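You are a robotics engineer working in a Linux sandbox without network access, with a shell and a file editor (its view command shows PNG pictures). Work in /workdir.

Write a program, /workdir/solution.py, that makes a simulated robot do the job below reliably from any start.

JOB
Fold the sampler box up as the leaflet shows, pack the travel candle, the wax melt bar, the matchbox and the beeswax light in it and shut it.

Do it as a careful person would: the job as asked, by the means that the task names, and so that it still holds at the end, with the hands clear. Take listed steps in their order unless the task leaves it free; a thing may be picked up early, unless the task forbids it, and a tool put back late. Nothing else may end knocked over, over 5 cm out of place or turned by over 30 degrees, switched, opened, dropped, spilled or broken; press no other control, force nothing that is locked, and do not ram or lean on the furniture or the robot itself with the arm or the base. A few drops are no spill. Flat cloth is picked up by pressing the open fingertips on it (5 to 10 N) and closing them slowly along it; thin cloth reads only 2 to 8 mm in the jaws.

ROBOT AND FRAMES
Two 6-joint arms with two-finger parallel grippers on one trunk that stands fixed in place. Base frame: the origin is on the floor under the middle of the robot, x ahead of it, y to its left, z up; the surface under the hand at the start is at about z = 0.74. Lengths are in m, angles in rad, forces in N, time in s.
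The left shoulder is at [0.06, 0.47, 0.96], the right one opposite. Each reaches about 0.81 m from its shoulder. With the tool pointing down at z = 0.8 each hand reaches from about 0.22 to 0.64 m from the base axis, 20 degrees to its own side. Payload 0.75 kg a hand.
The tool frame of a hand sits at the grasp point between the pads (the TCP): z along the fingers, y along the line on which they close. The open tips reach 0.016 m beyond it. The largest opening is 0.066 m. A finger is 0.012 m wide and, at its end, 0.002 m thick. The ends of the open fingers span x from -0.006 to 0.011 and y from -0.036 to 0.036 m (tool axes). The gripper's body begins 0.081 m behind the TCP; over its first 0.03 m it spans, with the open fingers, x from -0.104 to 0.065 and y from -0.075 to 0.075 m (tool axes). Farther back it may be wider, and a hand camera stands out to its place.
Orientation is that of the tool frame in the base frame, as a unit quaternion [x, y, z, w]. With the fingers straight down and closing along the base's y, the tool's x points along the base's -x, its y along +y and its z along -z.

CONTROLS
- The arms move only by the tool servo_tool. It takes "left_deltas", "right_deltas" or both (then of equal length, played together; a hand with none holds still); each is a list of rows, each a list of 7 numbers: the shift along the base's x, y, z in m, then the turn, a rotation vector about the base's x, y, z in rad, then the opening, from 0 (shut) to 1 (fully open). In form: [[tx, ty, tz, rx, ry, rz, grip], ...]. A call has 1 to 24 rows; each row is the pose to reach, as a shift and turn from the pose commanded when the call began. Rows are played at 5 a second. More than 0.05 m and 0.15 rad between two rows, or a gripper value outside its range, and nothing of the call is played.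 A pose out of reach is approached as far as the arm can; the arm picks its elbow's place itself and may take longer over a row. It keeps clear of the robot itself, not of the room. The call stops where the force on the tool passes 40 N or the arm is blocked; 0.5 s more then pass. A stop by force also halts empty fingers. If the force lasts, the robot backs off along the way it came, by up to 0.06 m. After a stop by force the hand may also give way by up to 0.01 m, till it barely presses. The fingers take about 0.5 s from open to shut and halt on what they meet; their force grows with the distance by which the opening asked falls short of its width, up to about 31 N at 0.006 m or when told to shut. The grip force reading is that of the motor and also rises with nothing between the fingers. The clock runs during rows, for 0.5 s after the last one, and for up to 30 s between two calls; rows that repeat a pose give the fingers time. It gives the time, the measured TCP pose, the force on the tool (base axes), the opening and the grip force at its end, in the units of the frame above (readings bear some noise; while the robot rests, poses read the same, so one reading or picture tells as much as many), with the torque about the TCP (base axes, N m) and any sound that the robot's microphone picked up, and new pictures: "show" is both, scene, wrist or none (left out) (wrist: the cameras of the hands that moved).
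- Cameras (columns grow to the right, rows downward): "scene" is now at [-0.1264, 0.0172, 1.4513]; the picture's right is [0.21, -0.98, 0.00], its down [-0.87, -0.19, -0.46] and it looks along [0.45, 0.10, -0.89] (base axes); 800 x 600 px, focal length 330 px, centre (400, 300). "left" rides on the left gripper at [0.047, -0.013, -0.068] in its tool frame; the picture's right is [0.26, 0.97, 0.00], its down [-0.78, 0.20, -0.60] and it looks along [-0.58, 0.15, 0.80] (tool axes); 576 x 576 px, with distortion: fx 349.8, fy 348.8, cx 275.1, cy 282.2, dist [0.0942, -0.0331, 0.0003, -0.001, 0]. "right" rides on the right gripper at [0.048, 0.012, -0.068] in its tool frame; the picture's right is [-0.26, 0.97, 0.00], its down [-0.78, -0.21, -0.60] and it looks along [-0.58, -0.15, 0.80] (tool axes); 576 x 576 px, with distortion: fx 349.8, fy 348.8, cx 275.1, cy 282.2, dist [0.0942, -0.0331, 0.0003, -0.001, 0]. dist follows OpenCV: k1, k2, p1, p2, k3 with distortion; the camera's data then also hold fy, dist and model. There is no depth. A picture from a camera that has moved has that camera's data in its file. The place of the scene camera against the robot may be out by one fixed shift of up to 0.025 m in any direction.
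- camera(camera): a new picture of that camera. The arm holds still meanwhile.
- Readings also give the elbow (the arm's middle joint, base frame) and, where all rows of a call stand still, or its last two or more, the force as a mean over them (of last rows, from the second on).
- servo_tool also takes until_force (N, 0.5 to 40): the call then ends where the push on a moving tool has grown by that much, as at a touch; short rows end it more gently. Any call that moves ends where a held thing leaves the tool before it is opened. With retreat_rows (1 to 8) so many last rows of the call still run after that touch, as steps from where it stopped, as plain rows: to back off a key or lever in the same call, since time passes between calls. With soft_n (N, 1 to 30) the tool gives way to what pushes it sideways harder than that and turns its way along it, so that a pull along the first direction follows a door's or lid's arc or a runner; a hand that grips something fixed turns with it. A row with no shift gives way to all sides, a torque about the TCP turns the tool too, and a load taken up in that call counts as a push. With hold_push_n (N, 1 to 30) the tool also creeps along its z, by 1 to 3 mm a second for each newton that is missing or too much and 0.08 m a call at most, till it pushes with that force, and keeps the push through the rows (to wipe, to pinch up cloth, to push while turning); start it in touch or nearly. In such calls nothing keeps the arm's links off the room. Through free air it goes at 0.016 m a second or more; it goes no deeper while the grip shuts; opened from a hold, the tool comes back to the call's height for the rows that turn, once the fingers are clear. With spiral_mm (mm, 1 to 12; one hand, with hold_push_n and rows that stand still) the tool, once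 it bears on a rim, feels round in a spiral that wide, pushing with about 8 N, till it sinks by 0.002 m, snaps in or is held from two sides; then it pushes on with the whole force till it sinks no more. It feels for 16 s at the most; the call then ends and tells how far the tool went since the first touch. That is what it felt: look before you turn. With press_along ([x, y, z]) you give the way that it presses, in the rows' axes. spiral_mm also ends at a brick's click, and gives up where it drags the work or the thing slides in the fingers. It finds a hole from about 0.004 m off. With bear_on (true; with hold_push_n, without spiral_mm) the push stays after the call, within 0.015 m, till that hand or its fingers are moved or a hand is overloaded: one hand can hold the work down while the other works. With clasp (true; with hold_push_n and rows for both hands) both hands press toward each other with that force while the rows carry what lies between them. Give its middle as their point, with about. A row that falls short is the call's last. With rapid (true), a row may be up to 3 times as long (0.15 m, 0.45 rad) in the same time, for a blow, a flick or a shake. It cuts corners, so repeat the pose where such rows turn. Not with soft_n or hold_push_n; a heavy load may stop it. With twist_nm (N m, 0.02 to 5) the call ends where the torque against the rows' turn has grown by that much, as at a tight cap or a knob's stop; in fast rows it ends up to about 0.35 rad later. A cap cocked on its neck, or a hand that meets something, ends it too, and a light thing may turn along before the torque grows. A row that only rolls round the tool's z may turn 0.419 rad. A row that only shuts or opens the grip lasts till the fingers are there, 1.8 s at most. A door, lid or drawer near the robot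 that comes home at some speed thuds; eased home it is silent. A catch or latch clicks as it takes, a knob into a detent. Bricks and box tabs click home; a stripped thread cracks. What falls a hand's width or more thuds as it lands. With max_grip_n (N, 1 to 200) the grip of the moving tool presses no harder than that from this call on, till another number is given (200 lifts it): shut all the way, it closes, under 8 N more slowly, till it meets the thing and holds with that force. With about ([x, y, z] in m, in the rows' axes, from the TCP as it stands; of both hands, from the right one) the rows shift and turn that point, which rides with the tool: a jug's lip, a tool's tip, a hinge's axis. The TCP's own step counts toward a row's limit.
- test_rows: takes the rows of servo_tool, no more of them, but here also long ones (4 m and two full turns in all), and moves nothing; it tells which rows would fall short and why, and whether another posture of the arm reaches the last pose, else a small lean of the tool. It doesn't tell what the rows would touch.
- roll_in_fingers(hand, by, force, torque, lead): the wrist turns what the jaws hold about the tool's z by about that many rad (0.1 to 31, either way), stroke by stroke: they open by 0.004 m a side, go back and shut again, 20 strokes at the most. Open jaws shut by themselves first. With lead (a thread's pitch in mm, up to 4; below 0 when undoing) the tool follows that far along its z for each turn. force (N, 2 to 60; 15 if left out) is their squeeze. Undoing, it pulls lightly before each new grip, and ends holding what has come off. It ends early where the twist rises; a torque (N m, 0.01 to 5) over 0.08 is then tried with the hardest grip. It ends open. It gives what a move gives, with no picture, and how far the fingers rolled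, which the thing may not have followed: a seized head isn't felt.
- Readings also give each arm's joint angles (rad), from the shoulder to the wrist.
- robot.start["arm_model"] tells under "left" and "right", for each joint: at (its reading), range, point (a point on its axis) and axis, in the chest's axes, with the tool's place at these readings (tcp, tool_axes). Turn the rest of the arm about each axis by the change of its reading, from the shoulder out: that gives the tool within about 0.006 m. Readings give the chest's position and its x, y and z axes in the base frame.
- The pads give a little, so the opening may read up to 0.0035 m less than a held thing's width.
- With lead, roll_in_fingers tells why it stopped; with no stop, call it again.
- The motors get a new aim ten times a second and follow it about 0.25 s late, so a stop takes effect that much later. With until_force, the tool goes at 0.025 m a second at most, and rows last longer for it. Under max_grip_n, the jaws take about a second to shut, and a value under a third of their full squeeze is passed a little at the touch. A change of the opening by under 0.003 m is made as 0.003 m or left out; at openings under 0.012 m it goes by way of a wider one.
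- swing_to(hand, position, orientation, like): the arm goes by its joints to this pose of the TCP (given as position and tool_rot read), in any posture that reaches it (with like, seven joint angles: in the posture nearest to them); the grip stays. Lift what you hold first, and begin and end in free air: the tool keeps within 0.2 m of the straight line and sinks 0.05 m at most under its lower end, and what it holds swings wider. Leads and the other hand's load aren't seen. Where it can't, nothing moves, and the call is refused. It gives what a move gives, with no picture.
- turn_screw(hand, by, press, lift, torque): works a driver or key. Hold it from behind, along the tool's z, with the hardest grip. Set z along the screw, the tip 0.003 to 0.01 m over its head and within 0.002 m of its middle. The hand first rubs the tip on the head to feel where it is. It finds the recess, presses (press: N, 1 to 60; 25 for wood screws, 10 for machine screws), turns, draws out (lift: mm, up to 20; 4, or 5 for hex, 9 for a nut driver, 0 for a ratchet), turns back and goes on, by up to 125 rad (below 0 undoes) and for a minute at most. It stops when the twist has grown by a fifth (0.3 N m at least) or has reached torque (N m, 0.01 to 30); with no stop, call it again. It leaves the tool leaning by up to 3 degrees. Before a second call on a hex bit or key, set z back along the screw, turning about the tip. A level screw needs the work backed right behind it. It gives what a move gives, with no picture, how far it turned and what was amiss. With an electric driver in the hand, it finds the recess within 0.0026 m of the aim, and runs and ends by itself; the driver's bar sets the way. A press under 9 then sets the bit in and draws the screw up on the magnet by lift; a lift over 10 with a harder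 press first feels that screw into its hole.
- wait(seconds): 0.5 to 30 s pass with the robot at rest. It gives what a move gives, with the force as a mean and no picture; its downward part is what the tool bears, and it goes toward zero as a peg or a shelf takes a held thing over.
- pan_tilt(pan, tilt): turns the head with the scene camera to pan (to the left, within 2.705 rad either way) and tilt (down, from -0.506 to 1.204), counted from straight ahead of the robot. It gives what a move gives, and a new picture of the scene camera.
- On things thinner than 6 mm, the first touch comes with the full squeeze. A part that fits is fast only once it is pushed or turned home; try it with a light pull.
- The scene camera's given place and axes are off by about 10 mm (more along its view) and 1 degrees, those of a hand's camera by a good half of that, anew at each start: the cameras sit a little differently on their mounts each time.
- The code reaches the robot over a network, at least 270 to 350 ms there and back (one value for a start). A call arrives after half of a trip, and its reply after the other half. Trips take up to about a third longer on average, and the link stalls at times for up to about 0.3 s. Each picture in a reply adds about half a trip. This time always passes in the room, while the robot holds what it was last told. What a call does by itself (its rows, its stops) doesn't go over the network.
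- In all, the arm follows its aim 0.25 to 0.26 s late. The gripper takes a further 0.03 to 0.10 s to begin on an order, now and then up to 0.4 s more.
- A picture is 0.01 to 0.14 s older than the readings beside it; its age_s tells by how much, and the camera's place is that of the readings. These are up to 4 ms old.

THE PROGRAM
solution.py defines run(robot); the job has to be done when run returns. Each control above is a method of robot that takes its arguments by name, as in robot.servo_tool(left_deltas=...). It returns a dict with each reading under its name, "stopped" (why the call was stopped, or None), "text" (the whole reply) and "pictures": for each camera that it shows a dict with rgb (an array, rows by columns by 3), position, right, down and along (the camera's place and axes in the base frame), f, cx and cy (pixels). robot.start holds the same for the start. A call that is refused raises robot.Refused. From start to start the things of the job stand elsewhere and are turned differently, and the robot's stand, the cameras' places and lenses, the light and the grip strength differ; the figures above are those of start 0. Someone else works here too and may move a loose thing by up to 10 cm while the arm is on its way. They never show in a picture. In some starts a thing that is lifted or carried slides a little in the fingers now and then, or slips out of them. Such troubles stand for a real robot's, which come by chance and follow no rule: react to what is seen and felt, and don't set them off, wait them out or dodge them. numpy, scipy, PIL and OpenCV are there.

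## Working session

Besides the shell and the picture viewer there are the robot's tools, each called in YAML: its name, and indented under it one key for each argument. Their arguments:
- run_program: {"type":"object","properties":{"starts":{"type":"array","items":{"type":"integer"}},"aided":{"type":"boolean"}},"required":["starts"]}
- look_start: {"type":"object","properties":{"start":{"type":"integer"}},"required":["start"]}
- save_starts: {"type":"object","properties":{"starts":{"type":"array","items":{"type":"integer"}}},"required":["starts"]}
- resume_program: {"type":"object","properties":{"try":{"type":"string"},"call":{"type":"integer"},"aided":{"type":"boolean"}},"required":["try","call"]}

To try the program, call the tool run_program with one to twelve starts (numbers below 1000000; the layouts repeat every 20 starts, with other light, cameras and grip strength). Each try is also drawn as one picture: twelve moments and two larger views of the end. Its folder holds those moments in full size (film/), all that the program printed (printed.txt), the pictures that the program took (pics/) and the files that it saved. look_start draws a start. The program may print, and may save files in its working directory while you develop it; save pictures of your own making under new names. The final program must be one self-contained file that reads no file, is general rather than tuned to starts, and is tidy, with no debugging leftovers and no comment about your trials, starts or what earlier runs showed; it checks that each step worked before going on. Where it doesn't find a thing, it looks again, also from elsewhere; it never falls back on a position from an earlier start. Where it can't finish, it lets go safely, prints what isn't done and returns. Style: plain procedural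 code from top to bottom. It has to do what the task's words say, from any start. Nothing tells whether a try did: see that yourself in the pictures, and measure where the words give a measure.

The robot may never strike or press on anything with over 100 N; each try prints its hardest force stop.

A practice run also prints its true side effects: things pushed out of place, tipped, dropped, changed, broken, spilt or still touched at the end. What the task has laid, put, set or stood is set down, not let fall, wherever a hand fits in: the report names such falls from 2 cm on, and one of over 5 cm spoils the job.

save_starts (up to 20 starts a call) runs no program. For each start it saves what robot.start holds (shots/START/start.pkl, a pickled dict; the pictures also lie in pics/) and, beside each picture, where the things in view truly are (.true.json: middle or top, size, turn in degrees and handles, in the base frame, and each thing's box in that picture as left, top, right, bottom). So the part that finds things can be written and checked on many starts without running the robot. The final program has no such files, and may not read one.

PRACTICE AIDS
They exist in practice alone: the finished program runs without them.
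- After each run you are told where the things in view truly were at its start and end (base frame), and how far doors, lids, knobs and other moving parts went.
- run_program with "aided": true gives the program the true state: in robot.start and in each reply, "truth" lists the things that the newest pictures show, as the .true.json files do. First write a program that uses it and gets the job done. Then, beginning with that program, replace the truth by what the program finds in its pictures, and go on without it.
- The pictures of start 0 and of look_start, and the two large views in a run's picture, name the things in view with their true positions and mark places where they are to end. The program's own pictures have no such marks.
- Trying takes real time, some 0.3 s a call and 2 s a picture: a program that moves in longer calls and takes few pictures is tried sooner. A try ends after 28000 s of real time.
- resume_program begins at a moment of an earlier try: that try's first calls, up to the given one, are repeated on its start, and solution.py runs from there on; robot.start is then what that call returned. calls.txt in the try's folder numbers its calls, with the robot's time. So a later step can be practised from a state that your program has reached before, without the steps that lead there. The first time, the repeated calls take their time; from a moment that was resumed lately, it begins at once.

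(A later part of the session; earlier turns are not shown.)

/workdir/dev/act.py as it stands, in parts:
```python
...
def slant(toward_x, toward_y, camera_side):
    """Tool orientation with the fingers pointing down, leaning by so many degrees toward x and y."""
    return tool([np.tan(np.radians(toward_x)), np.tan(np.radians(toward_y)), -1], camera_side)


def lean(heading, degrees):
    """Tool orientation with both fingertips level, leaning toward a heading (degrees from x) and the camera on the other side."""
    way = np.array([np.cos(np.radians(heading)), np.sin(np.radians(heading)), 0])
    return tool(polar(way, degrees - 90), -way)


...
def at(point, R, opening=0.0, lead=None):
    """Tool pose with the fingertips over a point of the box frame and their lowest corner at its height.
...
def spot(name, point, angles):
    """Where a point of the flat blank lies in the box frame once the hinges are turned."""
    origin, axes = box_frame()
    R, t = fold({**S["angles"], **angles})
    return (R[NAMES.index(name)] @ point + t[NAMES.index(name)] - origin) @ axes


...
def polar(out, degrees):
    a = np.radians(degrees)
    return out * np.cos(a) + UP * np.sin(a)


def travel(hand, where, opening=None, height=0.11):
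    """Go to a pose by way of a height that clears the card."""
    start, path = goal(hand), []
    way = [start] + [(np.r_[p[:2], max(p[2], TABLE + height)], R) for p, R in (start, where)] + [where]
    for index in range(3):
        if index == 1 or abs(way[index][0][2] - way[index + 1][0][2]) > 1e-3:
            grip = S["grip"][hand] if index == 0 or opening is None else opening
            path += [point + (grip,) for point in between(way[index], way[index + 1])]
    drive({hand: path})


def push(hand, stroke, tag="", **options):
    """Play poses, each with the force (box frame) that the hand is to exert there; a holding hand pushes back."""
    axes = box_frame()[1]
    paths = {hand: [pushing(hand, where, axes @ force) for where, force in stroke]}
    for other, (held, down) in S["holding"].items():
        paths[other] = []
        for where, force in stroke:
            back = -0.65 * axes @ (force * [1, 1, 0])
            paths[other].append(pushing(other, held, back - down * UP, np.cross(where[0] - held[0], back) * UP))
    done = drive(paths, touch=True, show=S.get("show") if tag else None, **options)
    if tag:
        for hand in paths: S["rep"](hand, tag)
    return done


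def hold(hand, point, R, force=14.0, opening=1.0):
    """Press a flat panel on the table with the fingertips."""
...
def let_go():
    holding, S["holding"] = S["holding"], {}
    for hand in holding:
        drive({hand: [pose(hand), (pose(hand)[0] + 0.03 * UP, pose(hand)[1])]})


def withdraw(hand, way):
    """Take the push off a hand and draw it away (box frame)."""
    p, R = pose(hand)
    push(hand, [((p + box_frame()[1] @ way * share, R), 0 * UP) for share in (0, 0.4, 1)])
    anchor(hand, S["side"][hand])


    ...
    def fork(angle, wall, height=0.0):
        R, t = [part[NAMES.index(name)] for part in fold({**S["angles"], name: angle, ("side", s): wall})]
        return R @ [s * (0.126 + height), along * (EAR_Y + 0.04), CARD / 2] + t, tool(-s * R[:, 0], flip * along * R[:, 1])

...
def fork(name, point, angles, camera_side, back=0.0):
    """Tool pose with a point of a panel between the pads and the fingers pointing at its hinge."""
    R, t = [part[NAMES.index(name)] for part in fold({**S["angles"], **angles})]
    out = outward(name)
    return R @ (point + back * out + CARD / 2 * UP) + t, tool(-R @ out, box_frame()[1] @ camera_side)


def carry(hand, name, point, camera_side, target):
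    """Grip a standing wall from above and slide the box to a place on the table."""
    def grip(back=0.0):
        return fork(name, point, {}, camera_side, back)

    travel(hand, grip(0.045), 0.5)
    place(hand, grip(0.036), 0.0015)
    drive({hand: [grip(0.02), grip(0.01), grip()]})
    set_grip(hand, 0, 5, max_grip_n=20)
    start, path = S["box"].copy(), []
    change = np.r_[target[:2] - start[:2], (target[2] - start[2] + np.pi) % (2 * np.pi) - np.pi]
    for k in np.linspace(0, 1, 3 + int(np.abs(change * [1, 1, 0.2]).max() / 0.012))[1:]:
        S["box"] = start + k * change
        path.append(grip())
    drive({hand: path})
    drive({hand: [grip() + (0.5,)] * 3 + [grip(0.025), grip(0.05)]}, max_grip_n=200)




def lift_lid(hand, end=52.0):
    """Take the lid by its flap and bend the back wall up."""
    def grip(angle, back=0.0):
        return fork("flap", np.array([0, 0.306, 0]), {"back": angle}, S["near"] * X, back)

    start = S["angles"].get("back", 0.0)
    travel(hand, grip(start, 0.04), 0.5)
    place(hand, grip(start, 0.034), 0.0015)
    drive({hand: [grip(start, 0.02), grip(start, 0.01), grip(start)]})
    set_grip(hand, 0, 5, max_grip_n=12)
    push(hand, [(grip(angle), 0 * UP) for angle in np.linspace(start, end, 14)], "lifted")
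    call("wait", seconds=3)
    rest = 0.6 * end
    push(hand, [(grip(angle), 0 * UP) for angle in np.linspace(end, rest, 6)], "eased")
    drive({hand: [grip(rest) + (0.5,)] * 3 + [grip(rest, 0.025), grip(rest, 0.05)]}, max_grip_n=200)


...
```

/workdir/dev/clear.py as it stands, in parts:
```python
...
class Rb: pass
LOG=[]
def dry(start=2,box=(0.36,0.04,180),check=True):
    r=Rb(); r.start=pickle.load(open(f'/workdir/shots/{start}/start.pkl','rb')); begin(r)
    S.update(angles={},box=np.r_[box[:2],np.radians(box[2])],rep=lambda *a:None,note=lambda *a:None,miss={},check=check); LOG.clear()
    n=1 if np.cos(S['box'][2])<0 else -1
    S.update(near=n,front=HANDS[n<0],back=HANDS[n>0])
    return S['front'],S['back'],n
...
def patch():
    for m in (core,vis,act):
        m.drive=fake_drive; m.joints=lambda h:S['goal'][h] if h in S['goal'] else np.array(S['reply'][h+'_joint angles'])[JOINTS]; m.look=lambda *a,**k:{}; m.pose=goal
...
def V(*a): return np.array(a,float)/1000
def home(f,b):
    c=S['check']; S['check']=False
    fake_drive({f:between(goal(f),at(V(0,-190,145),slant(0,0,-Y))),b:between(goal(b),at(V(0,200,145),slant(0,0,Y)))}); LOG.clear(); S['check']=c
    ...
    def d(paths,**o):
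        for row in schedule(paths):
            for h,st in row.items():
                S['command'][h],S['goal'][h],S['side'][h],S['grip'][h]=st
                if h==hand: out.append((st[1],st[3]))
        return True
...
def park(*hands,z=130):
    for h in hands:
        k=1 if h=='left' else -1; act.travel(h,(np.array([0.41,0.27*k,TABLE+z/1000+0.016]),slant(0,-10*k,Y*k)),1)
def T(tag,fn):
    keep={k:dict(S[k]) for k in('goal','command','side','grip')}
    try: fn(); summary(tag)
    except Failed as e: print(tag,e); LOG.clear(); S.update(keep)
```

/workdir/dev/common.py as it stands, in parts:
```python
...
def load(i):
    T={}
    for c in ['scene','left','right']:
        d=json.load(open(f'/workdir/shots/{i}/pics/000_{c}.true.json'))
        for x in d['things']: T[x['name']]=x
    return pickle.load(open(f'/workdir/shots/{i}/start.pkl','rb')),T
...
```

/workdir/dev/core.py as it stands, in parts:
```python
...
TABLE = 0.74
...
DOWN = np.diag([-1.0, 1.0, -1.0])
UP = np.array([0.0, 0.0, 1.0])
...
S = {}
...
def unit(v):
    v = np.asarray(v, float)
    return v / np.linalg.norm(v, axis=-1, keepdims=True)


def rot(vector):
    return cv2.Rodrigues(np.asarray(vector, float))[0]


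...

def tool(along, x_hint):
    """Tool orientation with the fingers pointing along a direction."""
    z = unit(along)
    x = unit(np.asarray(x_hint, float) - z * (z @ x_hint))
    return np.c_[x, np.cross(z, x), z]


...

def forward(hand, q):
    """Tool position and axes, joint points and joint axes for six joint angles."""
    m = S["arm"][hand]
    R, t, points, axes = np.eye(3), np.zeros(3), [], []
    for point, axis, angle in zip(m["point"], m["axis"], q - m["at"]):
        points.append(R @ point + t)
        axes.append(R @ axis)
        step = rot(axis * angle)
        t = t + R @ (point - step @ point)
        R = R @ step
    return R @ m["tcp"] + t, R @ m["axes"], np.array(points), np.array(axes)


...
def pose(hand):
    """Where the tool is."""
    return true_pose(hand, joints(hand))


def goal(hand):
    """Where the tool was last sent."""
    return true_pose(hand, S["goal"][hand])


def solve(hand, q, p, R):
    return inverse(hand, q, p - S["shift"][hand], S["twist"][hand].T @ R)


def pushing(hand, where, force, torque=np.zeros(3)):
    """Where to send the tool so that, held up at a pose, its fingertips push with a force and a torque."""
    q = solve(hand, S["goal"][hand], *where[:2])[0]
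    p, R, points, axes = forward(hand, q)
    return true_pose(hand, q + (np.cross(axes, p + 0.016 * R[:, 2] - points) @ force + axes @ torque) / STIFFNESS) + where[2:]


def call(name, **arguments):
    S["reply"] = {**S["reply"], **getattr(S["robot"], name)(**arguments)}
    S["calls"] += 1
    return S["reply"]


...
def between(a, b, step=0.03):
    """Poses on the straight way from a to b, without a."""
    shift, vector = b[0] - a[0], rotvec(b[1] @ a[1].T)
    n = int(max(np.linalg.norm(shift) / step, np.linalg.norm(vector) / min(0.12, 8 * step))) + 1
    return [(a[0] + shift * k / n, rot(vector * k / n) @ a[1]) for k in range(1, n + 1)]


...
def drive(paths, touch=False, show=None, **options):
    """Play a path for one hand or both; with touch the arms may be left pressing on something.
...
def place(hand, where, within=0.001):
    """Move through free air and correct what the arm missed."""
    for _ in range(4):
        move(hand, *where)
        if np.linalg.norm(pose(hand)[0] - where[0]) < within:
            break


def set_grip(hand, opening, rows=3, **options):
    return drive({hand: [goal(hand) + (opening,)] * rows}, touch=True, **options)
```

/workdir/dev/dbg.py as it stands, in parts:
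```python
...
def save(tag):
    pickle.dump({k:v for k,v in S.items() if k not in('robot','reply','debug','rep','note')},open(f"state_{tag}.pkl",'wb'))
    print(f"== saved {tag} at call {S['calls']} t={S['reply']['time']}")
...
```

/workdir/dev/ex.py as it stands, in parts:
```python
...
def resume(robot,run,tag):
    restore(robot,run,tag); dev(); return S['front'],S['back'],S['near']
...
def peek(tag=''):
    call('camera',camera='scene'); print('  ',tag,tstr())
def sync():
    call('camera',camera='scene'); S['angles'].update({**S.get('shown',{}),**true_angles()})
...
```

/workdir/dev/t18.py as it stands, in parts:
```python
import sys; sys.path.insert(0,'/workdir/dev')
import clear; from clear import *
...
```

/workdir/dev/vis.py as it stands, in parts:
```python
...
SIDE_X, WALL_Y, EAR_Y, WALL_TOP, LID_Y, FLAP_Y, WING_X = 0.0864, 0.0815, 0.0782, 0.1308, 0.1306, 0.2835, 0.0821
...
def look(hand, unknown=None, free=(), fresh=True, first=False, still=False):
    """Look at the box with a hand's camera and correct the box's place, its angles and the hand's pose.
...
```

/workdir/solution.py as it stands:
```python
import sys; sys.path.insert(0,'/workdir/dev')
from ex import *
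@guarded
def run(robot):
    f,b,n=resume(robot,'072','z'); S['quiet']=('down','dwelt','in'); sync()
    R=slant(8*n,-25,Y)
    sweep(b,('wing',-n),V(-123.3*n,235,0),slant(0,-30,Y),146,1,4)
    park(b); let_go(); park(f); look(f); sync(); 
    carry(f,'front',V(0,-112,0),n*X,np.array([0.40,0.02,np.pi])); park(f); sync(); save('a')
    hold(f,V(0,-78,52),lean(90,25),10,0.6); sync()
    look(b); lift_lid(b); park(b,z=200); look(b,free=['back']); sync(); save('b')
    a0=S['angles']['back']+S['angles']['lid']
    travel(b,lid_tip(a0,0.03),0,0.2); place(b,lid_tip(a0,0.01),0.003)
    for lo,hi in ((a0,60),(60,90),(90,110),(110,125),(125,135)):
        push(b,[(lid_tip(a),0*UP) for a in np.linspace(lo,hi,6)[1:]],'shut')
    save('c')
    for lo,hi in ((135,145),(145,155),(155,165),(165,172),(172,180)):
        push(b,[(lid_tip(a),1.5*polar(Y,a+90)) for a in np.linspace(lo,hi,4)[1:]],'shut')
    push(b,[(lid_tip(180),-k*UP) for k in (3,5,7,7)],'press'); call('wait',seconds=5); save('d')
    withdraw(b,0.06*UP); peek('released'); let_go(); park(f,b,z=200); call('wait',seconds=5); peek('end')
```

resume_program:
  try: "072_start2"
  call: 542
  aided: true

```text
start 2: the program ran to its end; ended at 1342 s after 65 calls; force stops 0; side effects: none; picture: runs/073_start2/film.png
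truly, at the start (base frame, m): sampler box middle [0.409, 0.002, 0.741], turned -174.0 degrees; travel candle middle [0.472, -0.392, 0.75], turned -117.0 degrees; sampler box inside top [0.409, 0.0, 0.743], turned -174.0 degrees; wax melt bar middle [0.298, -0.356, 0.749], turned -61.0 degrees; matchbox middle [0.671, -0.171, 0.748], turned 128.0 degrees; beeswax light middle [0.515, 0.232, 0.749], turned 166.0 degrees; sampler box right side middle [0.299, -0.009, 0.741], turned to 0.0 degrees (shut 90.0, open 0.0); sampler box front wall middle [0.398, 0.108, 0.741], turned to -0.0 degrees (shut 90.0, open 0.0); sampler box right front ear middle [0.288, 0.098, 0.741], turned to -0.0 degrees (shut 90.0, open 0.0); sampler box right lid wing middle [0.33, -0.218, 0.741], turned to 0.0 degrees (shut 90.0, open 0.0); sampler box wall top middle [0.396, 0.135, 0.741], turned to -0.0 degrees (shut 90.0, open 0.0); sampler box lid middle [0.43, -0.204, 0.741], turned to 0.0 degrees (shut 90.0, open 0.0); sampler box inner wall middle [0.393, 0.163, 0.741], turned to 0.0 degrees (shut 90.0, open 0.0); sampler box right back ear middle [0.31, -0.114, 0.741], turned to 0.0 degrees (shut 90.0, open 0.0); sampler box back wall middle [0.42, -0.104, 0.741], turned to -0.0 degrees (shut 90.0, open 0.0); sampler box lid flap middle [0.44, -0.3, 0.741], turned to 0.0 degrees (shut 90.0, open 0.0)
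truly, at the end (base frame, m): sampler box middle [0.421, 0.018, 0.741], turned -166.0 degrees; travel candle middle [0.472, -0.392, 0.75], turned -117.0 degrees; sampler box inside top [0.422, 0.017, 0.743], turned -166.0 degrees; wax melt bar middle [0.361, -0.439, 0.749], turned -84.0 degrees; matchbox middle [0.671, -0.171, 0.748], turned 128.0 degrees; beeswax light middle [0.419, 0.42, 0.749], turned 166.0 degrees; sampler box lid flap middle [0.484, -0.242, 0.805], turned to 99.0 degrees (shut 90.0, open 0.0); sampler box right lid wing middle [0.388, -0.197, 0.783], turned to 87.3 degrees (shut 90.0, open 0.0); sampler box lid middle [0.469, -0.18, 0.765], turned to 17.5 degrees (shut 90.0, open 0.0); sampler box wall top middle [0.403, 0.095, 0.791], turned to 86.9 degrees (shut 90.0, open 0.0); sampler box front wall middle [0.402, 0.098, 0.766], turned to 89.4 degrees (shut 90.0, open 0.0); sampler box left lid wing middle [0.548, -0.158, 0.783], turned to 88.2 degrees (shut 90.0, open 0.0); sampler box inner wall middle [0.404, 0.091, 0.767], turned to 92.3 degrees (shut 90.0, open 0.0); sampler box right back ear middle [0.383, -0.077, 0.766], turned to 79.7 degrees (shut 90.0, open 0.0); sampler box right front ear middle [0.347, 0.081, 0.766], turned to 89.6 degrees (shut 90.0, open 0.0); sampler box back wall middle [0.446, -0.085, 0.741], turned to -0.0 degrees (shut 90.0, open 0.0)
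truly, parts that move: sampler box right side turns from 90 (shut) to 0 (open) degrees: 0 at the start, 0 to 90.5 on the way, 89.8 at the end; sampler box front wall turns from 90 (shut) to 0 (open) degrees: -0 at the start, -0 to 89.5 on the way, 89.4 at the end; sampler box right front ear turns from 90 (shut) to 0 (open) degrees: -0 at the start, -0 to 89.6 on the way, 89.6 at the end; sampler box right lid wing turns from 90 (shut) to 0 (open) degrees: 0 at the start, 0 to 150.3 on the way, 87.3 at the end; sampler box wall top turns from 90 (shut) to 0 (open) degrees: -0 at the start, -0 to 87.3 on the way, 86.9 at the end; sampler box lid turns from 90 (shut) to 0 (open) degrees: 0 at the start, -0.4 to 47.6 on the way, 17.5 at the end; sampler box inner wall turns from 90 (shut) to 0 (open) degrees: 0 at the start, 0 to 93.2 on the way, 92.3 at the end; sampler box right back ear turns from 90 (shut) to 0 (open) degrees: 0 at the start, 0 to 79.8 on the way, 79.7 at the end
#547 swept r tip=(-57.7 232.4 22.7) miss=(-2.6 0.7 5.9) F=(1 1 5) w=0.0  TRUE wing-=148 box=(420 156 1) 180
#555 look l 0.77 rot=(0.3 -1.0 0.3) d=(-1.5 -0.4 -0.7)  TRUE  box=(421 156 1) 180
== saved a at call 564 t=1244.4
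#566 look l 0.87 rot=(0.0 0.3 -0.3) d=(0.1 -2.6 -0.8)  TRUE wing-=88 box=(402 22 1) -180
#573 look r 0.73 rot=(0.3 -0.3 -0.3) d=(-1.7 1.0 -4.5)  TRUE  box=(401 22 1) -180 tilt=1
#580 lifted r tip=(-11.5 194.5 153.3) miss=(0.6 1.9 0.3) F=(8 11 1) w=2.4  TRUE back=14 lid=47 flap=87 box=(405 23 1) -177 tilt=1
#582 eased r tip=(2.0 249.8 110.5) miss=(-0.9 -0.4 -0.3) F=(-7 -8 -2) w=2.4  TRUE back=4 lid=28 flap=95 box=(401 22 5) 180 tilt=3
#585 look r 0.64 rot=(0.6 0.1 0.3) d=(1.7 0.3 -4.9) back=10[15, 28] TRUE  box=(400 22 2) 180 tilt=1
== saved b at call 586 t=1286.7
#589 shut r tip=(4.9 172.1 154.1) miss=(-0.0 1.6 -1.2) F=(0 -0 -4) w=0.0  TRUE lid=20 box=(400 22 1) 180
#590 shut r tip=(6.9 84.5 179.1) miss=(1.9 -0.8 -0.8) F=(6 5 -0) w=0.0  TRUE  box=(400 22 1) -180
#591 shut r tip=(6.2 42.5 170.7) miss=(1.2 0.5 -0.5) F=(5 5 -1) w=0.0  TRUE  box=(400 22 1) -180
#592 shut r tip=(5.9 13.2 154.7) miss=(0.8 0.0 -0.7) F=(7 6 -2) w=0.0  TRUE  box=(400 22 1) -180
#593 shut r tip=(6.8 -3.8 140.7) miss=(1.8 -0.6 -0.2) F=(7 8 -1) w=0.0  TRUE  box=(400 22 1) -180
== saved c at call 593 t=1306.0
#594 shut r tip=(8.7 -18.1 121.7) miss=(1.1 -0.0 -0.1) F=(6 8 -2) w=0.0  TRUE  box=(400 22 1) -180
#595 shut r tip=(1.7 -25.4 113.5) miss=(-5.1 2.6 11.3) F=(9 17 7) w=0.0  TRUE  box=(400 22 3) -180 tilt=2
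#596 shut r tip=(-7.1 -31.5 112.4) miss=(-12.9 3.2 31.0) F=(8 22 17) w=0.0  TRUE  box=(402 24 21) -180 tilt=14
#597 shut r tip=(-6.8 -34.3 86.3) miss=(-12.4 2.4 20.0) F=(8 21 12) w=0.0  TRUE lid=18 box=(421 18 0) -166
#598 shut r tip=(-7.7 -36.6 80.1) miss=(-12.5 0.9 31.1) F=(5 14 18) w=0.0 ['right hand out of reach, approached as far as the arm can: row 4 (row 4: the arm would meet the other arm; short by 0.004 m and 0.0 rad)'] TRUE  box=(421 18 0) -166
#599 press r tip=(-7.3 -36.7 79.3) miss=(-13.6 -4.4 43.2) F=(-3 5 21) w=0.0 ['right hand out of reach, approached as far as the arm can: row 2 (row 2: the arm would meet the other arm; short by 0.003 m and 0.0 rad)'] TRUE  box=(421 18 0) -166
== saved d at call 600 t=1324.4
   released TRUE  box=(421 18 0) -166
   end TRUE flap=99 box=(421 18 0) -166
== saved z at call 607 t=1341.0
```

```bash
cd /workdir; ls runs/00[2-9]*/pics | head -60; grep -il leaflet runs/*/solution.py | head
```

```text
runs/002_start0/pics:
000_left.json
000_left.png
000_right.json
000_right.png
000_scene.json
000_scene.png
003_scene.json
003_scene.png
004_right.json
004_right.png
005_right.json
005_right.png
006_right.json
006_right.png
008_right.json
008_right.png
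009_right.json
009_right.png
010_right.json
010_right.png
010_scene.json
010_scene.png
011_right.json
011_right.png
011_scene.json
011_scene.png

runs/003_start2/pics:
000_left.json
000_left.png
000_right.json
000_right.png
000_scene.json
000_scene.png
003_scene.json
003_scene.png
005_left.json
005_left.png
008_left.json
008_left.png
010_left.json
010_left.png
013_left.json
013_left.png
016_left.json
016_left.png
018_left.json
018_left.png
019_left.json
019_left.png
021_left.json
021_left.png
022_left.json
022_left.png
042_right.json
042_right.png
045_right.json
045_right.png
047_right.json
```

View /workdir/pics/m0.png

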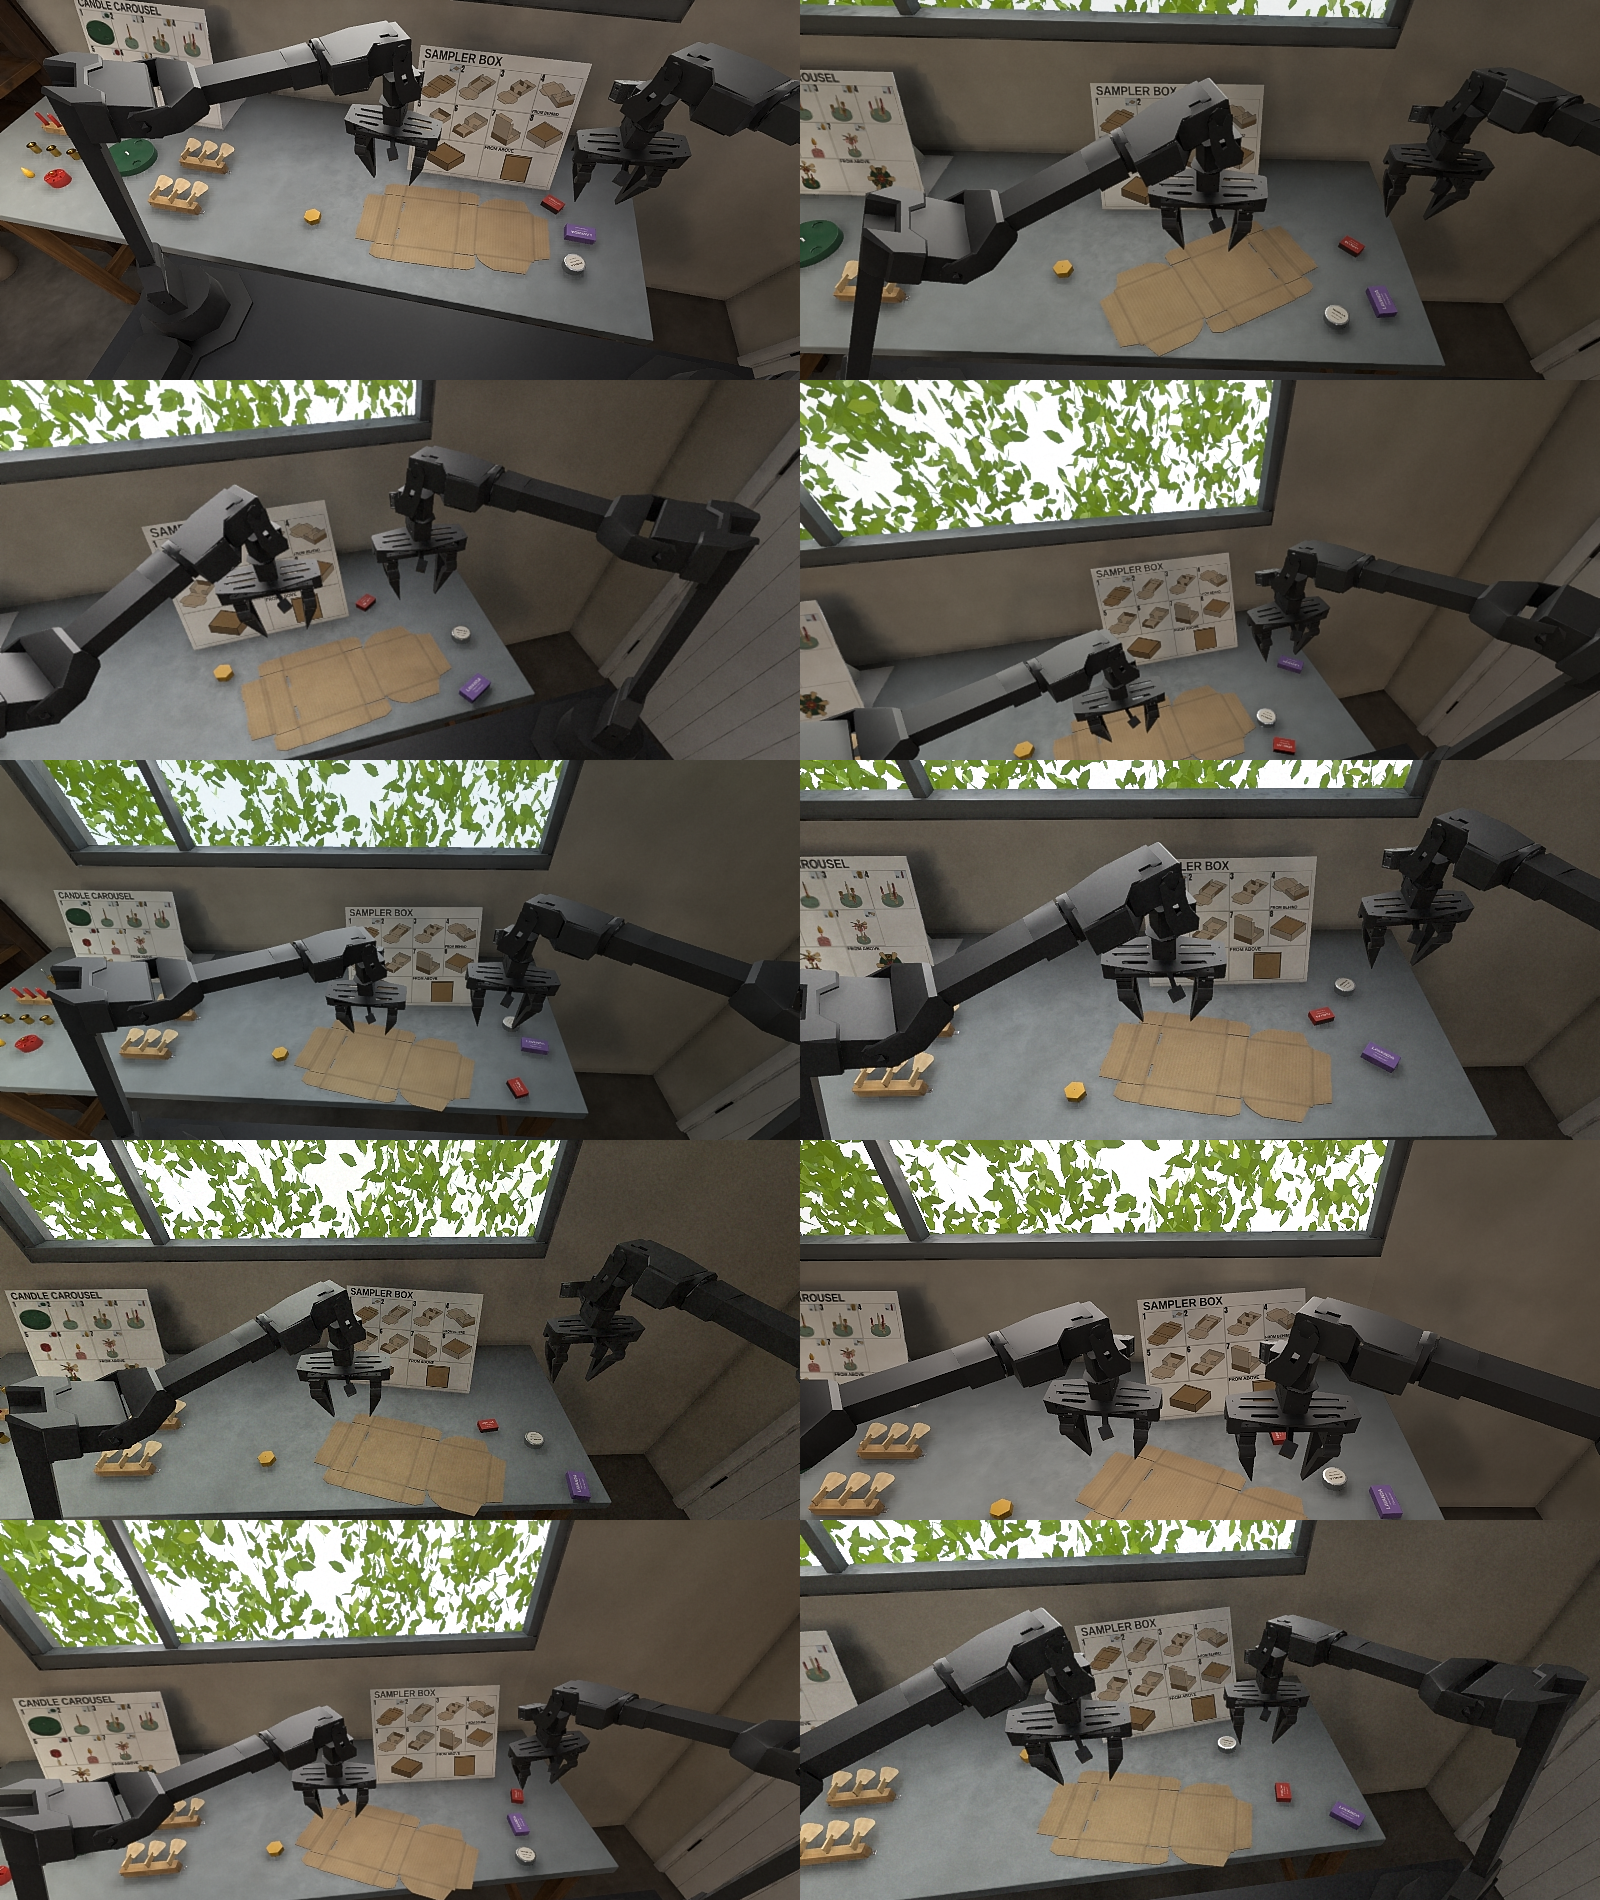

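```bash
cd /workdir; python3 - <<'E'
s=open('dev/core.py').read()
s=s.replace('''    q = solve(hand, S["goal"][hand], *where[:2])[0]
''','''    q, short = solve(hand, S["goal"][hand], *where[:2])
    if short > 0.004:
        print("   SHORT", hand, round(short, 3))
''')
open('dev/core.py','w').write(s)
s=open('dev/act.py').read()
s=s[:s.index('def lift_lid')]+'''def lift_lid(hand, end=38.0):
    """Take the lid by its flap and bend the back wall up, pulling so that the lid stays straight."""
    def grip(angle, back=0.0):
        return fork("flap", np.array([0, 0.308, 0]), {"back": angle}, S["near"] * X, back)

    start = S["angles"].get("back", 0.0)
    travel(hand, grip(start, 0.04), 0.5)
    place(hand, grip(start, 0.034), 0.0015)
    drive({hand: [grip(start, 0.02), grip(start, 0.01), grip(start)]})
    set_grip(hand, 0, 5, max_grip_n=15)
    push(hand, [(grip(angle), 1.5 * polar(Y, angle)) for angle in np.linspace(start, end, 12)], "lifted")
    call("wait", seconds=3)
    rest = 0.6 * end
    push(hand, [(grip(angle), 0 * UP) for angle in np.linspace(end, rest, 6)], "eased")
    drive({hand: [grip(rest) + (0.5,)] * 3 + [grip(rest, 0.025), grip(rest, 0.05)]}, max_grip_n=200)


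def lid_tip(angle, gap=0.0):
    """Pose of the shut fingers behind the lid's end, for the sum of the back wall's and the lid's angles."""
    angles = {"back": min(angle, 89.0), "lid": max(angle - 89.0, 0.0)}
    R = slant(0, np.interp(angle, (70, 170), (-55, -20)), Y)
    face = 110.0 - np.degrees(np.arctan2(-R[1, 2], -R[2, 2]))
    point = spot("lid", np.array([0, FLAP_Y, 0]), angles) - np.interp(angle, (40, 170), (0.035, 0.025)) * polar(Y, max(angle, face)) + gap * Y
    return at(point, R, 0, -Y)
'''
open('dev/act.py','w').write(s)
E
cat > dev/t19.py <<'E'
import sys,json; sys.path.insert(0,'/workdir/dev')
import clear; from clear import *
clear.patch(); from act import *; import act
act.call=lambda *a,**k:None
for start,m in ((2,1),(1,-1)):
 for box in ((0.385,0.0),(0.385,-0.03)):
  f,b,n=dry(start,(box[0],box[1]*m,180 if m>0 else 0)); home(f,b); park(f,b); LOG.clear()
  S['angles']={('side',n):90,('side',-n):90,**{(e+' ear',s):85 for e in('front','back') for s in(1,-1)},'front':90,'top':90,'inner':90,'flap':99,('wing',1):90,('wing',-1):90}
  T('hold',lambda:hold(f,V(0,-78,52),lean(270,-25),10,0.6))
  T('lift',lambda:lift_lid(b)); S['angles']['back']=22
  T('trav',lambda:travel(b,lid_tip(22,0.03),0,0.17))
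  for a in (22,40,60,90,110,135):
    S['angles'].update(back=min(a,89),lid=max(a-89,0)); T(f'a{a}',lambda:act.drive({b:between(goal(b),lid_tip(a))[-1:]}))
  let_go(); T('park',lambda:park(f))
  for a in (150,165,180):
    S['angles'].update(back=min(a,89),lid=max(a-89,0)); T(f'a{a}',lambda:act.drive({b:between(goal(b),lid_tip(a))[-1:]}))
  break
for i in range(20):
    t={}
    for c in('left','right','scene'):
        t.update({x['name']:x for x in json.load(open(f'/workdir/shots/{i}/pics/000_{c}.true.json'))['things']})
    row=[]
    for k,sy in(('travel candle',-1),('wax melt bar',-1),('matchbox',-1),('beeswax light',1)):
        if k in t:
            c=np.array(t[k]['centre'][:2]); d=c-[0.06,0.47*sy]; a=(t[k]['yaw']-np.degrees(np.arctan2(d[1],d[0]))+90)%180-90
            row.append(f'{c[0]:.2f},{c[1]:+.2f} r={np.linalg.norm(d):.2f} {a:+3.0f}')
        else: row.append(' '*21)
    b=t['sampler box']; print(i,f"{b['centre'][0]:.2f},{b['centre'][1]:+.2f},{b['yaw']:+4.0f} |",' | '.join(row))
E
python3 dev/t19.py
```

```text
hold the left hand cannot reach [0.394 0.155 0.874]
lift | 
trav | 
a22 | 
a40 | 
a60 | 
a90 | 
a110 | 
a135 | 
park | 
a150 | 
a165 | 
a180 | 
hold the right hand cannot reach [ 0.394 -0.155  0.874]
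lift | 
trav | 
a22 | 
a40 | 
a60 | 
a90 | 
a110 | 
a135 | 
park | 
a150 | 
a165 | 
a180 | 
0 0.47,+0.06,-177 | 0.41,-0.32 r=0.38 -82 | 0.52,-0.34 r=0.47 +73 | 0.61,-0.27 r=0.58 +37 | 0.42,+0.37 r=0.37 -11
1 0.48,-0.07, +29 | 0.35,-0.29 r=0.34 +19 | 0.40,-0.40 r=0.35  -5 | 0.57,-0.36 r=0.52 +35 | 0.47,+0.34 r=0.43 +28
2 0.41,+0.00,-174 | 0.47,-0.39 r=0.42 +52 | 0.30,-0.36 r=0.26 -87 | 0.67,-0.17 r=0.68 -78 | 0.52,+0.23 r=0.51 +14
3 0.39,+0.01,-174 | 0.38,-0.36 r=0.34 +30 | 0.56,-0.52 r=0.50 +57 | 0.28,-0.37 r=0.25 +40 | 0.43,+0.26 r=0.43 -20
4 0.45,+0.16,+168 | 0.60,-0.30 r=0.57 -50 | 0.51,-0.35 r=0.47 +66 | 0.36,-0.28 r=0.36 -13 | 0.44,+0.40 r=0.39 -29
5 0.45,+0.03,+169 | 0.67,-0.39 r=0.62 -57 | 0.44,-0.41 r=0.39 +43 | 0.57,-0.30 r=0.54 +89 | 0.36,+0.27 r=0.36 +27
6 0.46,+0.02,+162 | 0.50,-0.41 r=0.44 +78 | 0.34,-0.47 r=0.28  -8 | 0.56,-0.29 r=0.53 +78 | 0.45,+0.34 r=0.41 +84
7 0.45,+0.08,+157 | 0.51,-0.29 r=0.49 +81 | 0.45,-0.39 r=0.40  -9 | 0.66,-0.18 r=0.66 -18 | 0.42,+0.43 r=0.37 +48
8 0.47,+0.04,+155 | 0.35,-0.40 r=0.30 +58 | 0.47,-0.42 r=0.41  -7 | 0.59,-0.47 r=0.53 -17 | 0.46,+0.29 r=0.43 +85
9 0.46,+0.08,+166 | 0.66,-0.23 r=0.65 +42 | 0.37,-0.48 r=0.31 +45 | 0.47,-0.34 r=0.43 -29 | 0.69,+0.32 r=0.65 -35
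10 0.46,+0.15,+171 | 0.43,-0.30 r=0.40 +60 | 0.31,-0.32 r=0.29 +73 | 0.52,-0.31 r=0.49 -30 | 0.63,+0.31 r=0.59 -46
11 0.42,+0.00,-161 | 0.52,-0.42 r=0.46 -53 | 0.33,-0.36 r=0.29  +8 | 0.64,-0.39 r=0.59 +34 | 0.32,+0.27 r=0.33 +18
12 0.41,+0.04,  -4 | 0.35,-0.40 r=0.30 +33 | 0.50,-0.36 r=0.45 +47 | 0.31,-0.27 r=0.32  +2 | 0.54,+0.48 r=0.48 -89
13 0.41,+0.08,-174 | 0.60,-0.38 r=0.55  -5 | 0.37,-0.33 r=0.34 -78 | 0.55,-0.29 r=0.52 +11 | 0.40,+0.36 r=0.36 +67
14 0.43,-0.01, -17 | 0.37,-0.45 r=0.31 +68 | 0.52,-0.42 r=0.46 +66 | 0.33,-0.36 r=0.29 +51 | 0.45,+0.38 r=0.40 +78
15 0.41,+0.04,+152 | 0.42,-0.32 r=0.39 +54 | 0.55,-0.44 r=0.49 -69 | 0.44,-0.41 r=0.39 -55 | 0.34,+0.33 r=0.31 +68
16 0.46,-0.00,+169 | 0.54,-0.45 r=0.48  +2 | 0.48,-0.37 r=0.43  +7 | 0.64,-0.28 r=0.61 -22 | 0.53,+0.31 r=0.50 +31
17 0.42,-0.01,+164 | 0.51,-0.34 r=0.47 -37 | 0.63,-0.34 r=0.59 +35 | 0.36,-0.43 r=0.30 -31 | 0.31,+0.22 r=0.35 +32
18 0.33,+0.03,+175 | 0.30,-0.38 r=0.26 +41 | 0.66,-0.25 r=0.64 +28 | 0.48,-0.33 r=0.44 -66 | 0.55,+0.28 r=0.52 -10
19 0.45,+0.06,+169 | 0.28,-0.34 r=0.26 +55 | 0.38,-0.34 r=0.34 +87 | 0.55,-0.29 r=0.52 -70 | 0.50,+0.32 r=0.47 +28
```

```bash
cd /workdir; python3 - <<'E'
s=open('dev/act.py').read()
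old=s[s.index('def travel('):s.index('def push(')]
new='''def swing(hand, a, b):
    """Poses on the straight way from a to b, with the wrist rolling the way that its range allows."""
    def upright(z):
        return rot(np.cross(-UP, z) / np.sinc(np.arccos(min(1.0, -z[2])) / np.pi))

    def heading(p, R):
        inward, x = shoulder(hand) - p, upright(R[:, 2]).T @ R[:, 0]
        bearing = np.arctan2(-inward[1], -inward[0]) + np.pi
        return bearing + wrap(np.arctan2(x[1], x[0]) - bearing)

    first, last, path = heading(*a), heading(*b), []
    n = 1 + int(max(np.linalg.norm(b[0] - a[0]) / 0.03, np.hypot(last - first, np.linalg.norm(b[1][:, 2] - a[1][:, 2])) / 0.12))
    for k in np.arange(1, n + 1) / n:
        R = upright(unit(a[1][:, 2] + k * (b[1][:, 2] - a[1][:, 2]))) @ rot((first + k * (last - first) - np.pi) * UP) @ DOWN
        path.append((a[0] + k * (b[0] - a[0]), R))
    return path


def travel(hand, where, opening=None, height=0.11):
    """Go to a pose by way of a height that clears the card."""
    start = goal(hand)
    over_start, over_end = [(np.r_[p[:2], max(p[2], TABLE + height)], R) for p, R in (start, where[:2])]
    rise = between(start, over_start) if over_start[0][2] - start[0][2] > 1e-3 else []
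    rest = swing(hand, over_start, over_end) + (between(over_end, where) if over_end[0][2] - where[0][2] > 1e-3 else [])
    return drive({hand: rise + [point + (S["grip"][hand] if opening is None else opening,) for point in rest]})


'''
s=s.replace(old,new)
open('dev/act.py','w').write(s)
s=open('dev/core.py').read()
s=s.replace('''def tool(along''','''def wrap(angle, period=2 * np.pi):
    return (angle + period / 2) % period - period / 2


def tool(along''')
s=s.replace('''def forward(hand''','''def shoulder(hand):
    return S["arm"][hand]["point"][0]


def forward(hand''')
open('dev/core.py','w').write(s)
E
sed -i 's/^for i in range(20):/for i in range(0):/' dev/t19.py; python3 dev/t19.py
cat > solution.py <<'E'
import sys; sys.path.insert(0,'/workdir/dev')
from ex import *
@guarded
def run(robot):
    f,b,n=resume(robot,'073','a'); S['quiet']=('down','dwelt','in'); sync()
    carry(f,'front',V(0,-112,0),n*X,np.array([0.385,0.0,np.pi])); park(f); sync()
    hold(f,V(0,-78,52),lean(270,-25),10,0.6); sync()
    look(b); save('a'); lift_lid(b); park(b,z=200); look(b,free=['back']); sync(); save('b')
    a0=S['angles']['back']+0.75*S['angles']['lid']
    travel(b,lid_tip(a0,0.035),0,0.17); place(b,lid_tip(a0,0.01),0.003)
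    for lo,hi in ((a0,60),(60,90),(90,110),(110,125),(125,135)):
        push(b,[(lid_tip(a),0*UP) for a in np.linspace(lo,hi,6)[1:]],'shut')
    let_go(); park(f); save('c')
    for lo,hi in ((135,145),(145,155),(155,165),(165,172),(172,180)):
        push(b,[(lid_tip(a),1.5*polar(Y,a+90)) for a in np.linspace(lo,hi,4)[1:]],'shut')
    push(b,[(lid_tip(180),-k*UP) for k in (3,5,7,7)],'press'); call('wait',seconds=5); save('d')
    withdraw(b,0.06*UP); peek('released'); park(b,z=200); call('wait',seconds=5); peek('end')
E
```

```text
hold | 
lift | 
trav | 
a22 | 
a40 | 
a60 | 
a90 | 
a110 | 
a135 | 
park | 
a150 | 
a165 | 
a180 | 
hold | 
lift | 
trav | 
a22 | 
a40 | 
a60 | 
a90 | 
a110 | 
a135 | 
park | 
a150 | 
a165 | 
a180 | 
```

resume_program:
  try: "073_start2"
  call: 564
  aided: true

```text
start 2: the program ran to its end; ended at 1364 s after 51 calls; force stops 0; side effects: none; picture: runs/074_start2/film.png
truly, at the start (base frame, m): sampler box middle [0.409, 0.002, 0.741], turned -174.0 degrees; travel candle middle [0.472, -0.392, 0.75], turned -117.0 degrees; sampler box inside top [0.409, 0.0, 0.743], turned -174.0 degrees; wax melt bar middle [0.298, -0.356, 0.749], turned -61.0 degrees; matchbox middle [0.671, -0.171, 0.748], turned 128.0 degrees; beeswax light middle [0.515, 0.232, 0.749], turned 166.0 degrees; sampler box right side middle [0.299, -0.009, 0.741], turned to 0.0 degrees (shut 90.0, open 0.0); sampler box front wall middle [0.398, 0.108, 0.741], turned to -0.0 degrees (shut 90.0, open 0.0); sampler box right front ear middle [0.288, 0.098, 0.741], turned to -0.0 degrees (shut 90.0, open 0.0); sampler box right lid wing middle [0.33, -0.218, 0.741], turned to 0.0 degrees (shut 90.0, open 0.0); sampler box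 wall top middle [0.396, 0.135, 0.741], turned to -0.0 degrees (shut 90.0, open 0.0); sampler box lid middle [0.43, -0.204, 0.741], turned to 0.0 degrees (shut 90.0, open 0.0); sampler box inner wall middle [0.393, 0.163, 0.741], turned to 0.0 degrees (shut 90.0, open 0.0); sampler box right back ear middle [0.31, -0.114, 0.741], turned to 0.0 degrees (shut 90.0, open 0.0); sampler box back wall middle [0.42, -0.104, 0.741], turned to -0.0 degrees (shut 90.0, open 0.0); sampler box lid flap middle [0.44, -0.3, 0.741], turned to 0.0 degrees (shut 90.0, open 0.0)
truly, at the end (base frame, m): sampler box middle [0.387, 0.005, 0.742], turned -179.0 degrees; travel candle middle [0.472, -0.392, 0.75], turned -117.0 degrees; sampler box inside top [0.387, 0.003, 0.743], turned -179.0 degrees; wax melt bar middle [0.361, -0.439, 0.749], turned -84.0 degrees; matchbox middle [0.671, -0.171, 0.748], turned 128.0 degrees; beeswax light middle [0.419, 0.42, 0.749], turned 166.0 degrees; sampler box lid flap middle [0.391, -0.272, 0.779], turned to 99.3 degrees (shut 90.0, open 0.0); sampler box left lid wing middle [0.473, -0.202, 0.77], turned to 88.2 degrees (shut 90.0, open 0.0); sampler box wall top middle [0.385, 0.083, 0.791], turned to 86.5 degrees (shut 90.0, open 0.0); sampler box lid middle [0.39, -0.202, 0.751], turned to 7.5 degrees (shut 90.0, open 0.0); sampler box right lid wing middle [0.307, -0.204, 0.77], turned to 87.3 degrees (shut 90.0, open 0.0); sampler box front wall middle [0.385, 0.086, 0.766], turned to 89.4 degrees (shut 90.0, open 0.0); sampler box left front ear middle [0.442, 0.084, 0.765], turned to 89.6 degrees (shut 90.0, open 0.0); sampler box inner wall middle [0.386, 0.079, 0.767], turned to 92.6 degrees (shut 90.0, open 0.0); sampler box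 right front ear middle [0.328, 0.082, 0.766], turned to 89.6 degrees (shut 90.0, open 0.0); sampler box back wall middle [0.389, -0.102, 0.742], turned to -1.0 degrees (shut 90.0, open 0.0)
truly, parts that move: sampler box right side turns from 90 (shut) to 0 (open) degrees: 0 at the start, 0 to 90.4 on the way, 90.1 at the end; sampler box front wall turns from 90 (shut) to 0 (open) degrees: -0 at the start, -0 to 89.5 on the way, 89.4 at the end; sampler box right front ear turns from 90 (shut) to 0 (open) degrees: -0 at the start, -0 to 89.6 on the way, 89.6 at the end; sampler box right lid wing turns from 90 (shut) to 0 (open) degrees: 0 at the start, 0 to 87.4 on the way, 87.3 at the end; sampler box wall top turns from 90 (shut) to 0 (open) degrees: -0 at the start, -0 to 87.3 on the way, 86.5 at the end; sampler box lid turns from 90 (shut) to 0 (open) degrees: 0 at the start, -1.4 to 22 on the way, 7.5 at the end; sampler box inner wall turns from 90 (shut) to 0 (open) degrees: 0 at the start, 0 to 93.5 on the way, 92.6 at the end; sampler box right back ear turns from 90 (shut) to 0 (open) degrees: 0 at the start, 0 to 79.7 on the way, 79.7 at the end
#576 look l 0.58 rot=(-0.8 0.2 -0.6) d=(-5.2 -2.8 -2.3)  TRUE wing-=88 box=(390 2 1) -179
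#581 look r 0.71 rot=(1.4 -0.4 -0.4) d=(0.2 -1.6 -10.7)  TRUE  box=(389 2 3) -179 tilt=2
== saved a at call 581 t=1276.7
#587 lifted r tip=(-1.8 239.0 132.9) miss=(-2.0 0.8 0.1) F=(5 9 1) w=2.0  TRUE back=13 lid=21 box=(390 3 9) -178 tilt=6
#589 eased r tip=(2.2 263.2 86.0) miss=(-0.7 -0.5 0.1) F=(-6 -5 -4) w=2.0  TRUE back=6 lid=16 box=(388 4 5) -179 tilt=4
#592 look r 0.74 rot=(-0.4 0.0 -0.1) d=(-0.0 -1.9 3.2) back=1[17, 18] TRUE  box=(387 4 2) -179 tilt=1
== saved b at call 593 t=1306.7
#596 shut r tip=(1.0 163.1 150.4) miss=(1.0 -1.1 -0.2) F=(1 1 -4) w=0.0  TRUE lid=8 flap=99 box=(387 5 1) -179
#597 shut r tip=(0.8 78.9 173.4) miss=(0.8 -1.6 -2.5) F=(4 4 0) w=0.0  TRUE  box=(387 5 1) -179
#598 shut r tip=(2.2 44.4 168.7) miss=(2.1 -0.9 -1.3) F=(5 5 0) w=0.0  TRUE  box=(387 5 1) -179
#599 shut r tip=(2.5 15.1 154.3) miss=(2.5 -1.2 -1.8) F=(5 6 -1) w=0.0  TRUE  box=(387 5 1) -179
#600 shut r tip=(1.8 -1.3 142.1) miss=(1.6 -0.4 -0.5) F=(6 7 -0) w=0.0  TRUE  box=(387 5 1) -179
== saved c at call 603 t=1334.1
#604 shut r tip=(3.7 -15.6 123.5) miss=(1.4 1.0 -0.6) F=(6 6 -0) w=0.0  TRUE  box=(387 5 1) -179
#605 shut r tip=(4.0 -26.8 105.1) miss=(2.0 0.9 0.3) F=(6 8 -0) w=0.0  TRUE  box=(387 5 1) -179
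#606 shut r tip=(3.0 -36.1 83.9) miss=(1.6 -0.7 0.3) F=(7 8 0) w=0.0  TRUE  box=(387 5 1) -179
#607 shut r tip=(2.0 -39.7 68.5) miss=(1.0 -1.3 0.4) F=(6 8 1) w=0.0  TRUE  box=(387 5 1) -179
#608 shut r tip=(4.0 -40.1 48.4) miss=(3.6 -1.1 -1.7) F=(-1 -2 3) w=0.0  TRUE  box=(387 5 1) -179
#609 press r tip=(5.9 -33.0 36.2) miss=(3.8 -0.3 -1.0) F=(0 -1 1) w=0.0  TRUE  box=(387 5 1) -179
== saved d at call 610 t=1351.5
   released TRUE  box=(387 5 1) -179
   end TRUE  box=(387 5 1) -179
== saved z at call 615 t=1363.2
```

```bash
cd /workdir; python3 - <<'E'
s=open('dev/act.py').read()
s=s.replace('def carry(hand, name, point, camera_side, target):','def carry(hand, name, point, camera_side, target, keep=False):')
s=s.replace('''    drive({hand: path})
    drive({hand: [grip() + (0.5,)]''','''    drive({hand: path})
    if keep:
        push(hand, [(grip(), -k * UP) for k in (0, 2, 4)])
        S["holding"] = {hand: (grip(), 4.0)}
        return
    drive({hand: [grip() + (0.5,)]''')
s=s.replace("(grip(angle), 1.5 * polar(Y, angle)) for","(grip(angle), min(4.5, angle / 2) * polar(Y, angle)) for")
open('dev/act.py','w').write(s)
E
cat > solution.py <<'E'
import sys; sys.path.insert(0,'/workdir/dev')
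from ex import *
@guarded
def run(robot):
    f,b,n=resume(robot,'073','a'); S['quiet']=('down','dwelt','in'); sync()
    look(f); carry(f,'front',V(0,-112,0),n*X,np.array([0.385,0.0,np.pi]),True); sync()
    look(b); save('a'); lift_lid(b); park(b,z=200); look(b,free=['back','lid']); sync(); save('b')
    if S['angles']['back']<10: return
    a0=S['angles']['back']+0.75*S['angles']['lid']
    travel(b,lid_tip(a0,0.035),0,0.17); place(b,lid_tip(a0,0.01),0.003)
    for lo,hi in ((a0,60),(60,90),(90,108)):
        push(b,[(lid_tip(a),0*UP) for a in np.linspace(lo,hi,6)[1:]],'shut')
    S['holding']={}; p,R=pose(f); drive({f:[(p,R),(p,R,0.4),(p,R,0.4),(p,R,0.4),(p+0.02*UP,R),(p+0.04*UP,R),(p+0.045*UP+[0,0.06,0],R)]},max_grip_n=200); park(f); save('c')
    for lo,hi in ((108,122),(122,135),(135,150),(150,165),(165,172),(172,180)):
        push(b,[(lid_tip(a),1.0*polar(Y,a+90)) for a in np.linspace(lo,hi,4)[1:]],'shut')
    push(b,[(lid_tip(180),-k*UP) for k in (3,5,7,7)],'press'); call('wait',seconds=5); save('d')
    withdraw(b,0.06*UP); peek('released'); park(b,z=200); call('wait',seconds=5); peek('end')
E
```

```text
(no output)
```

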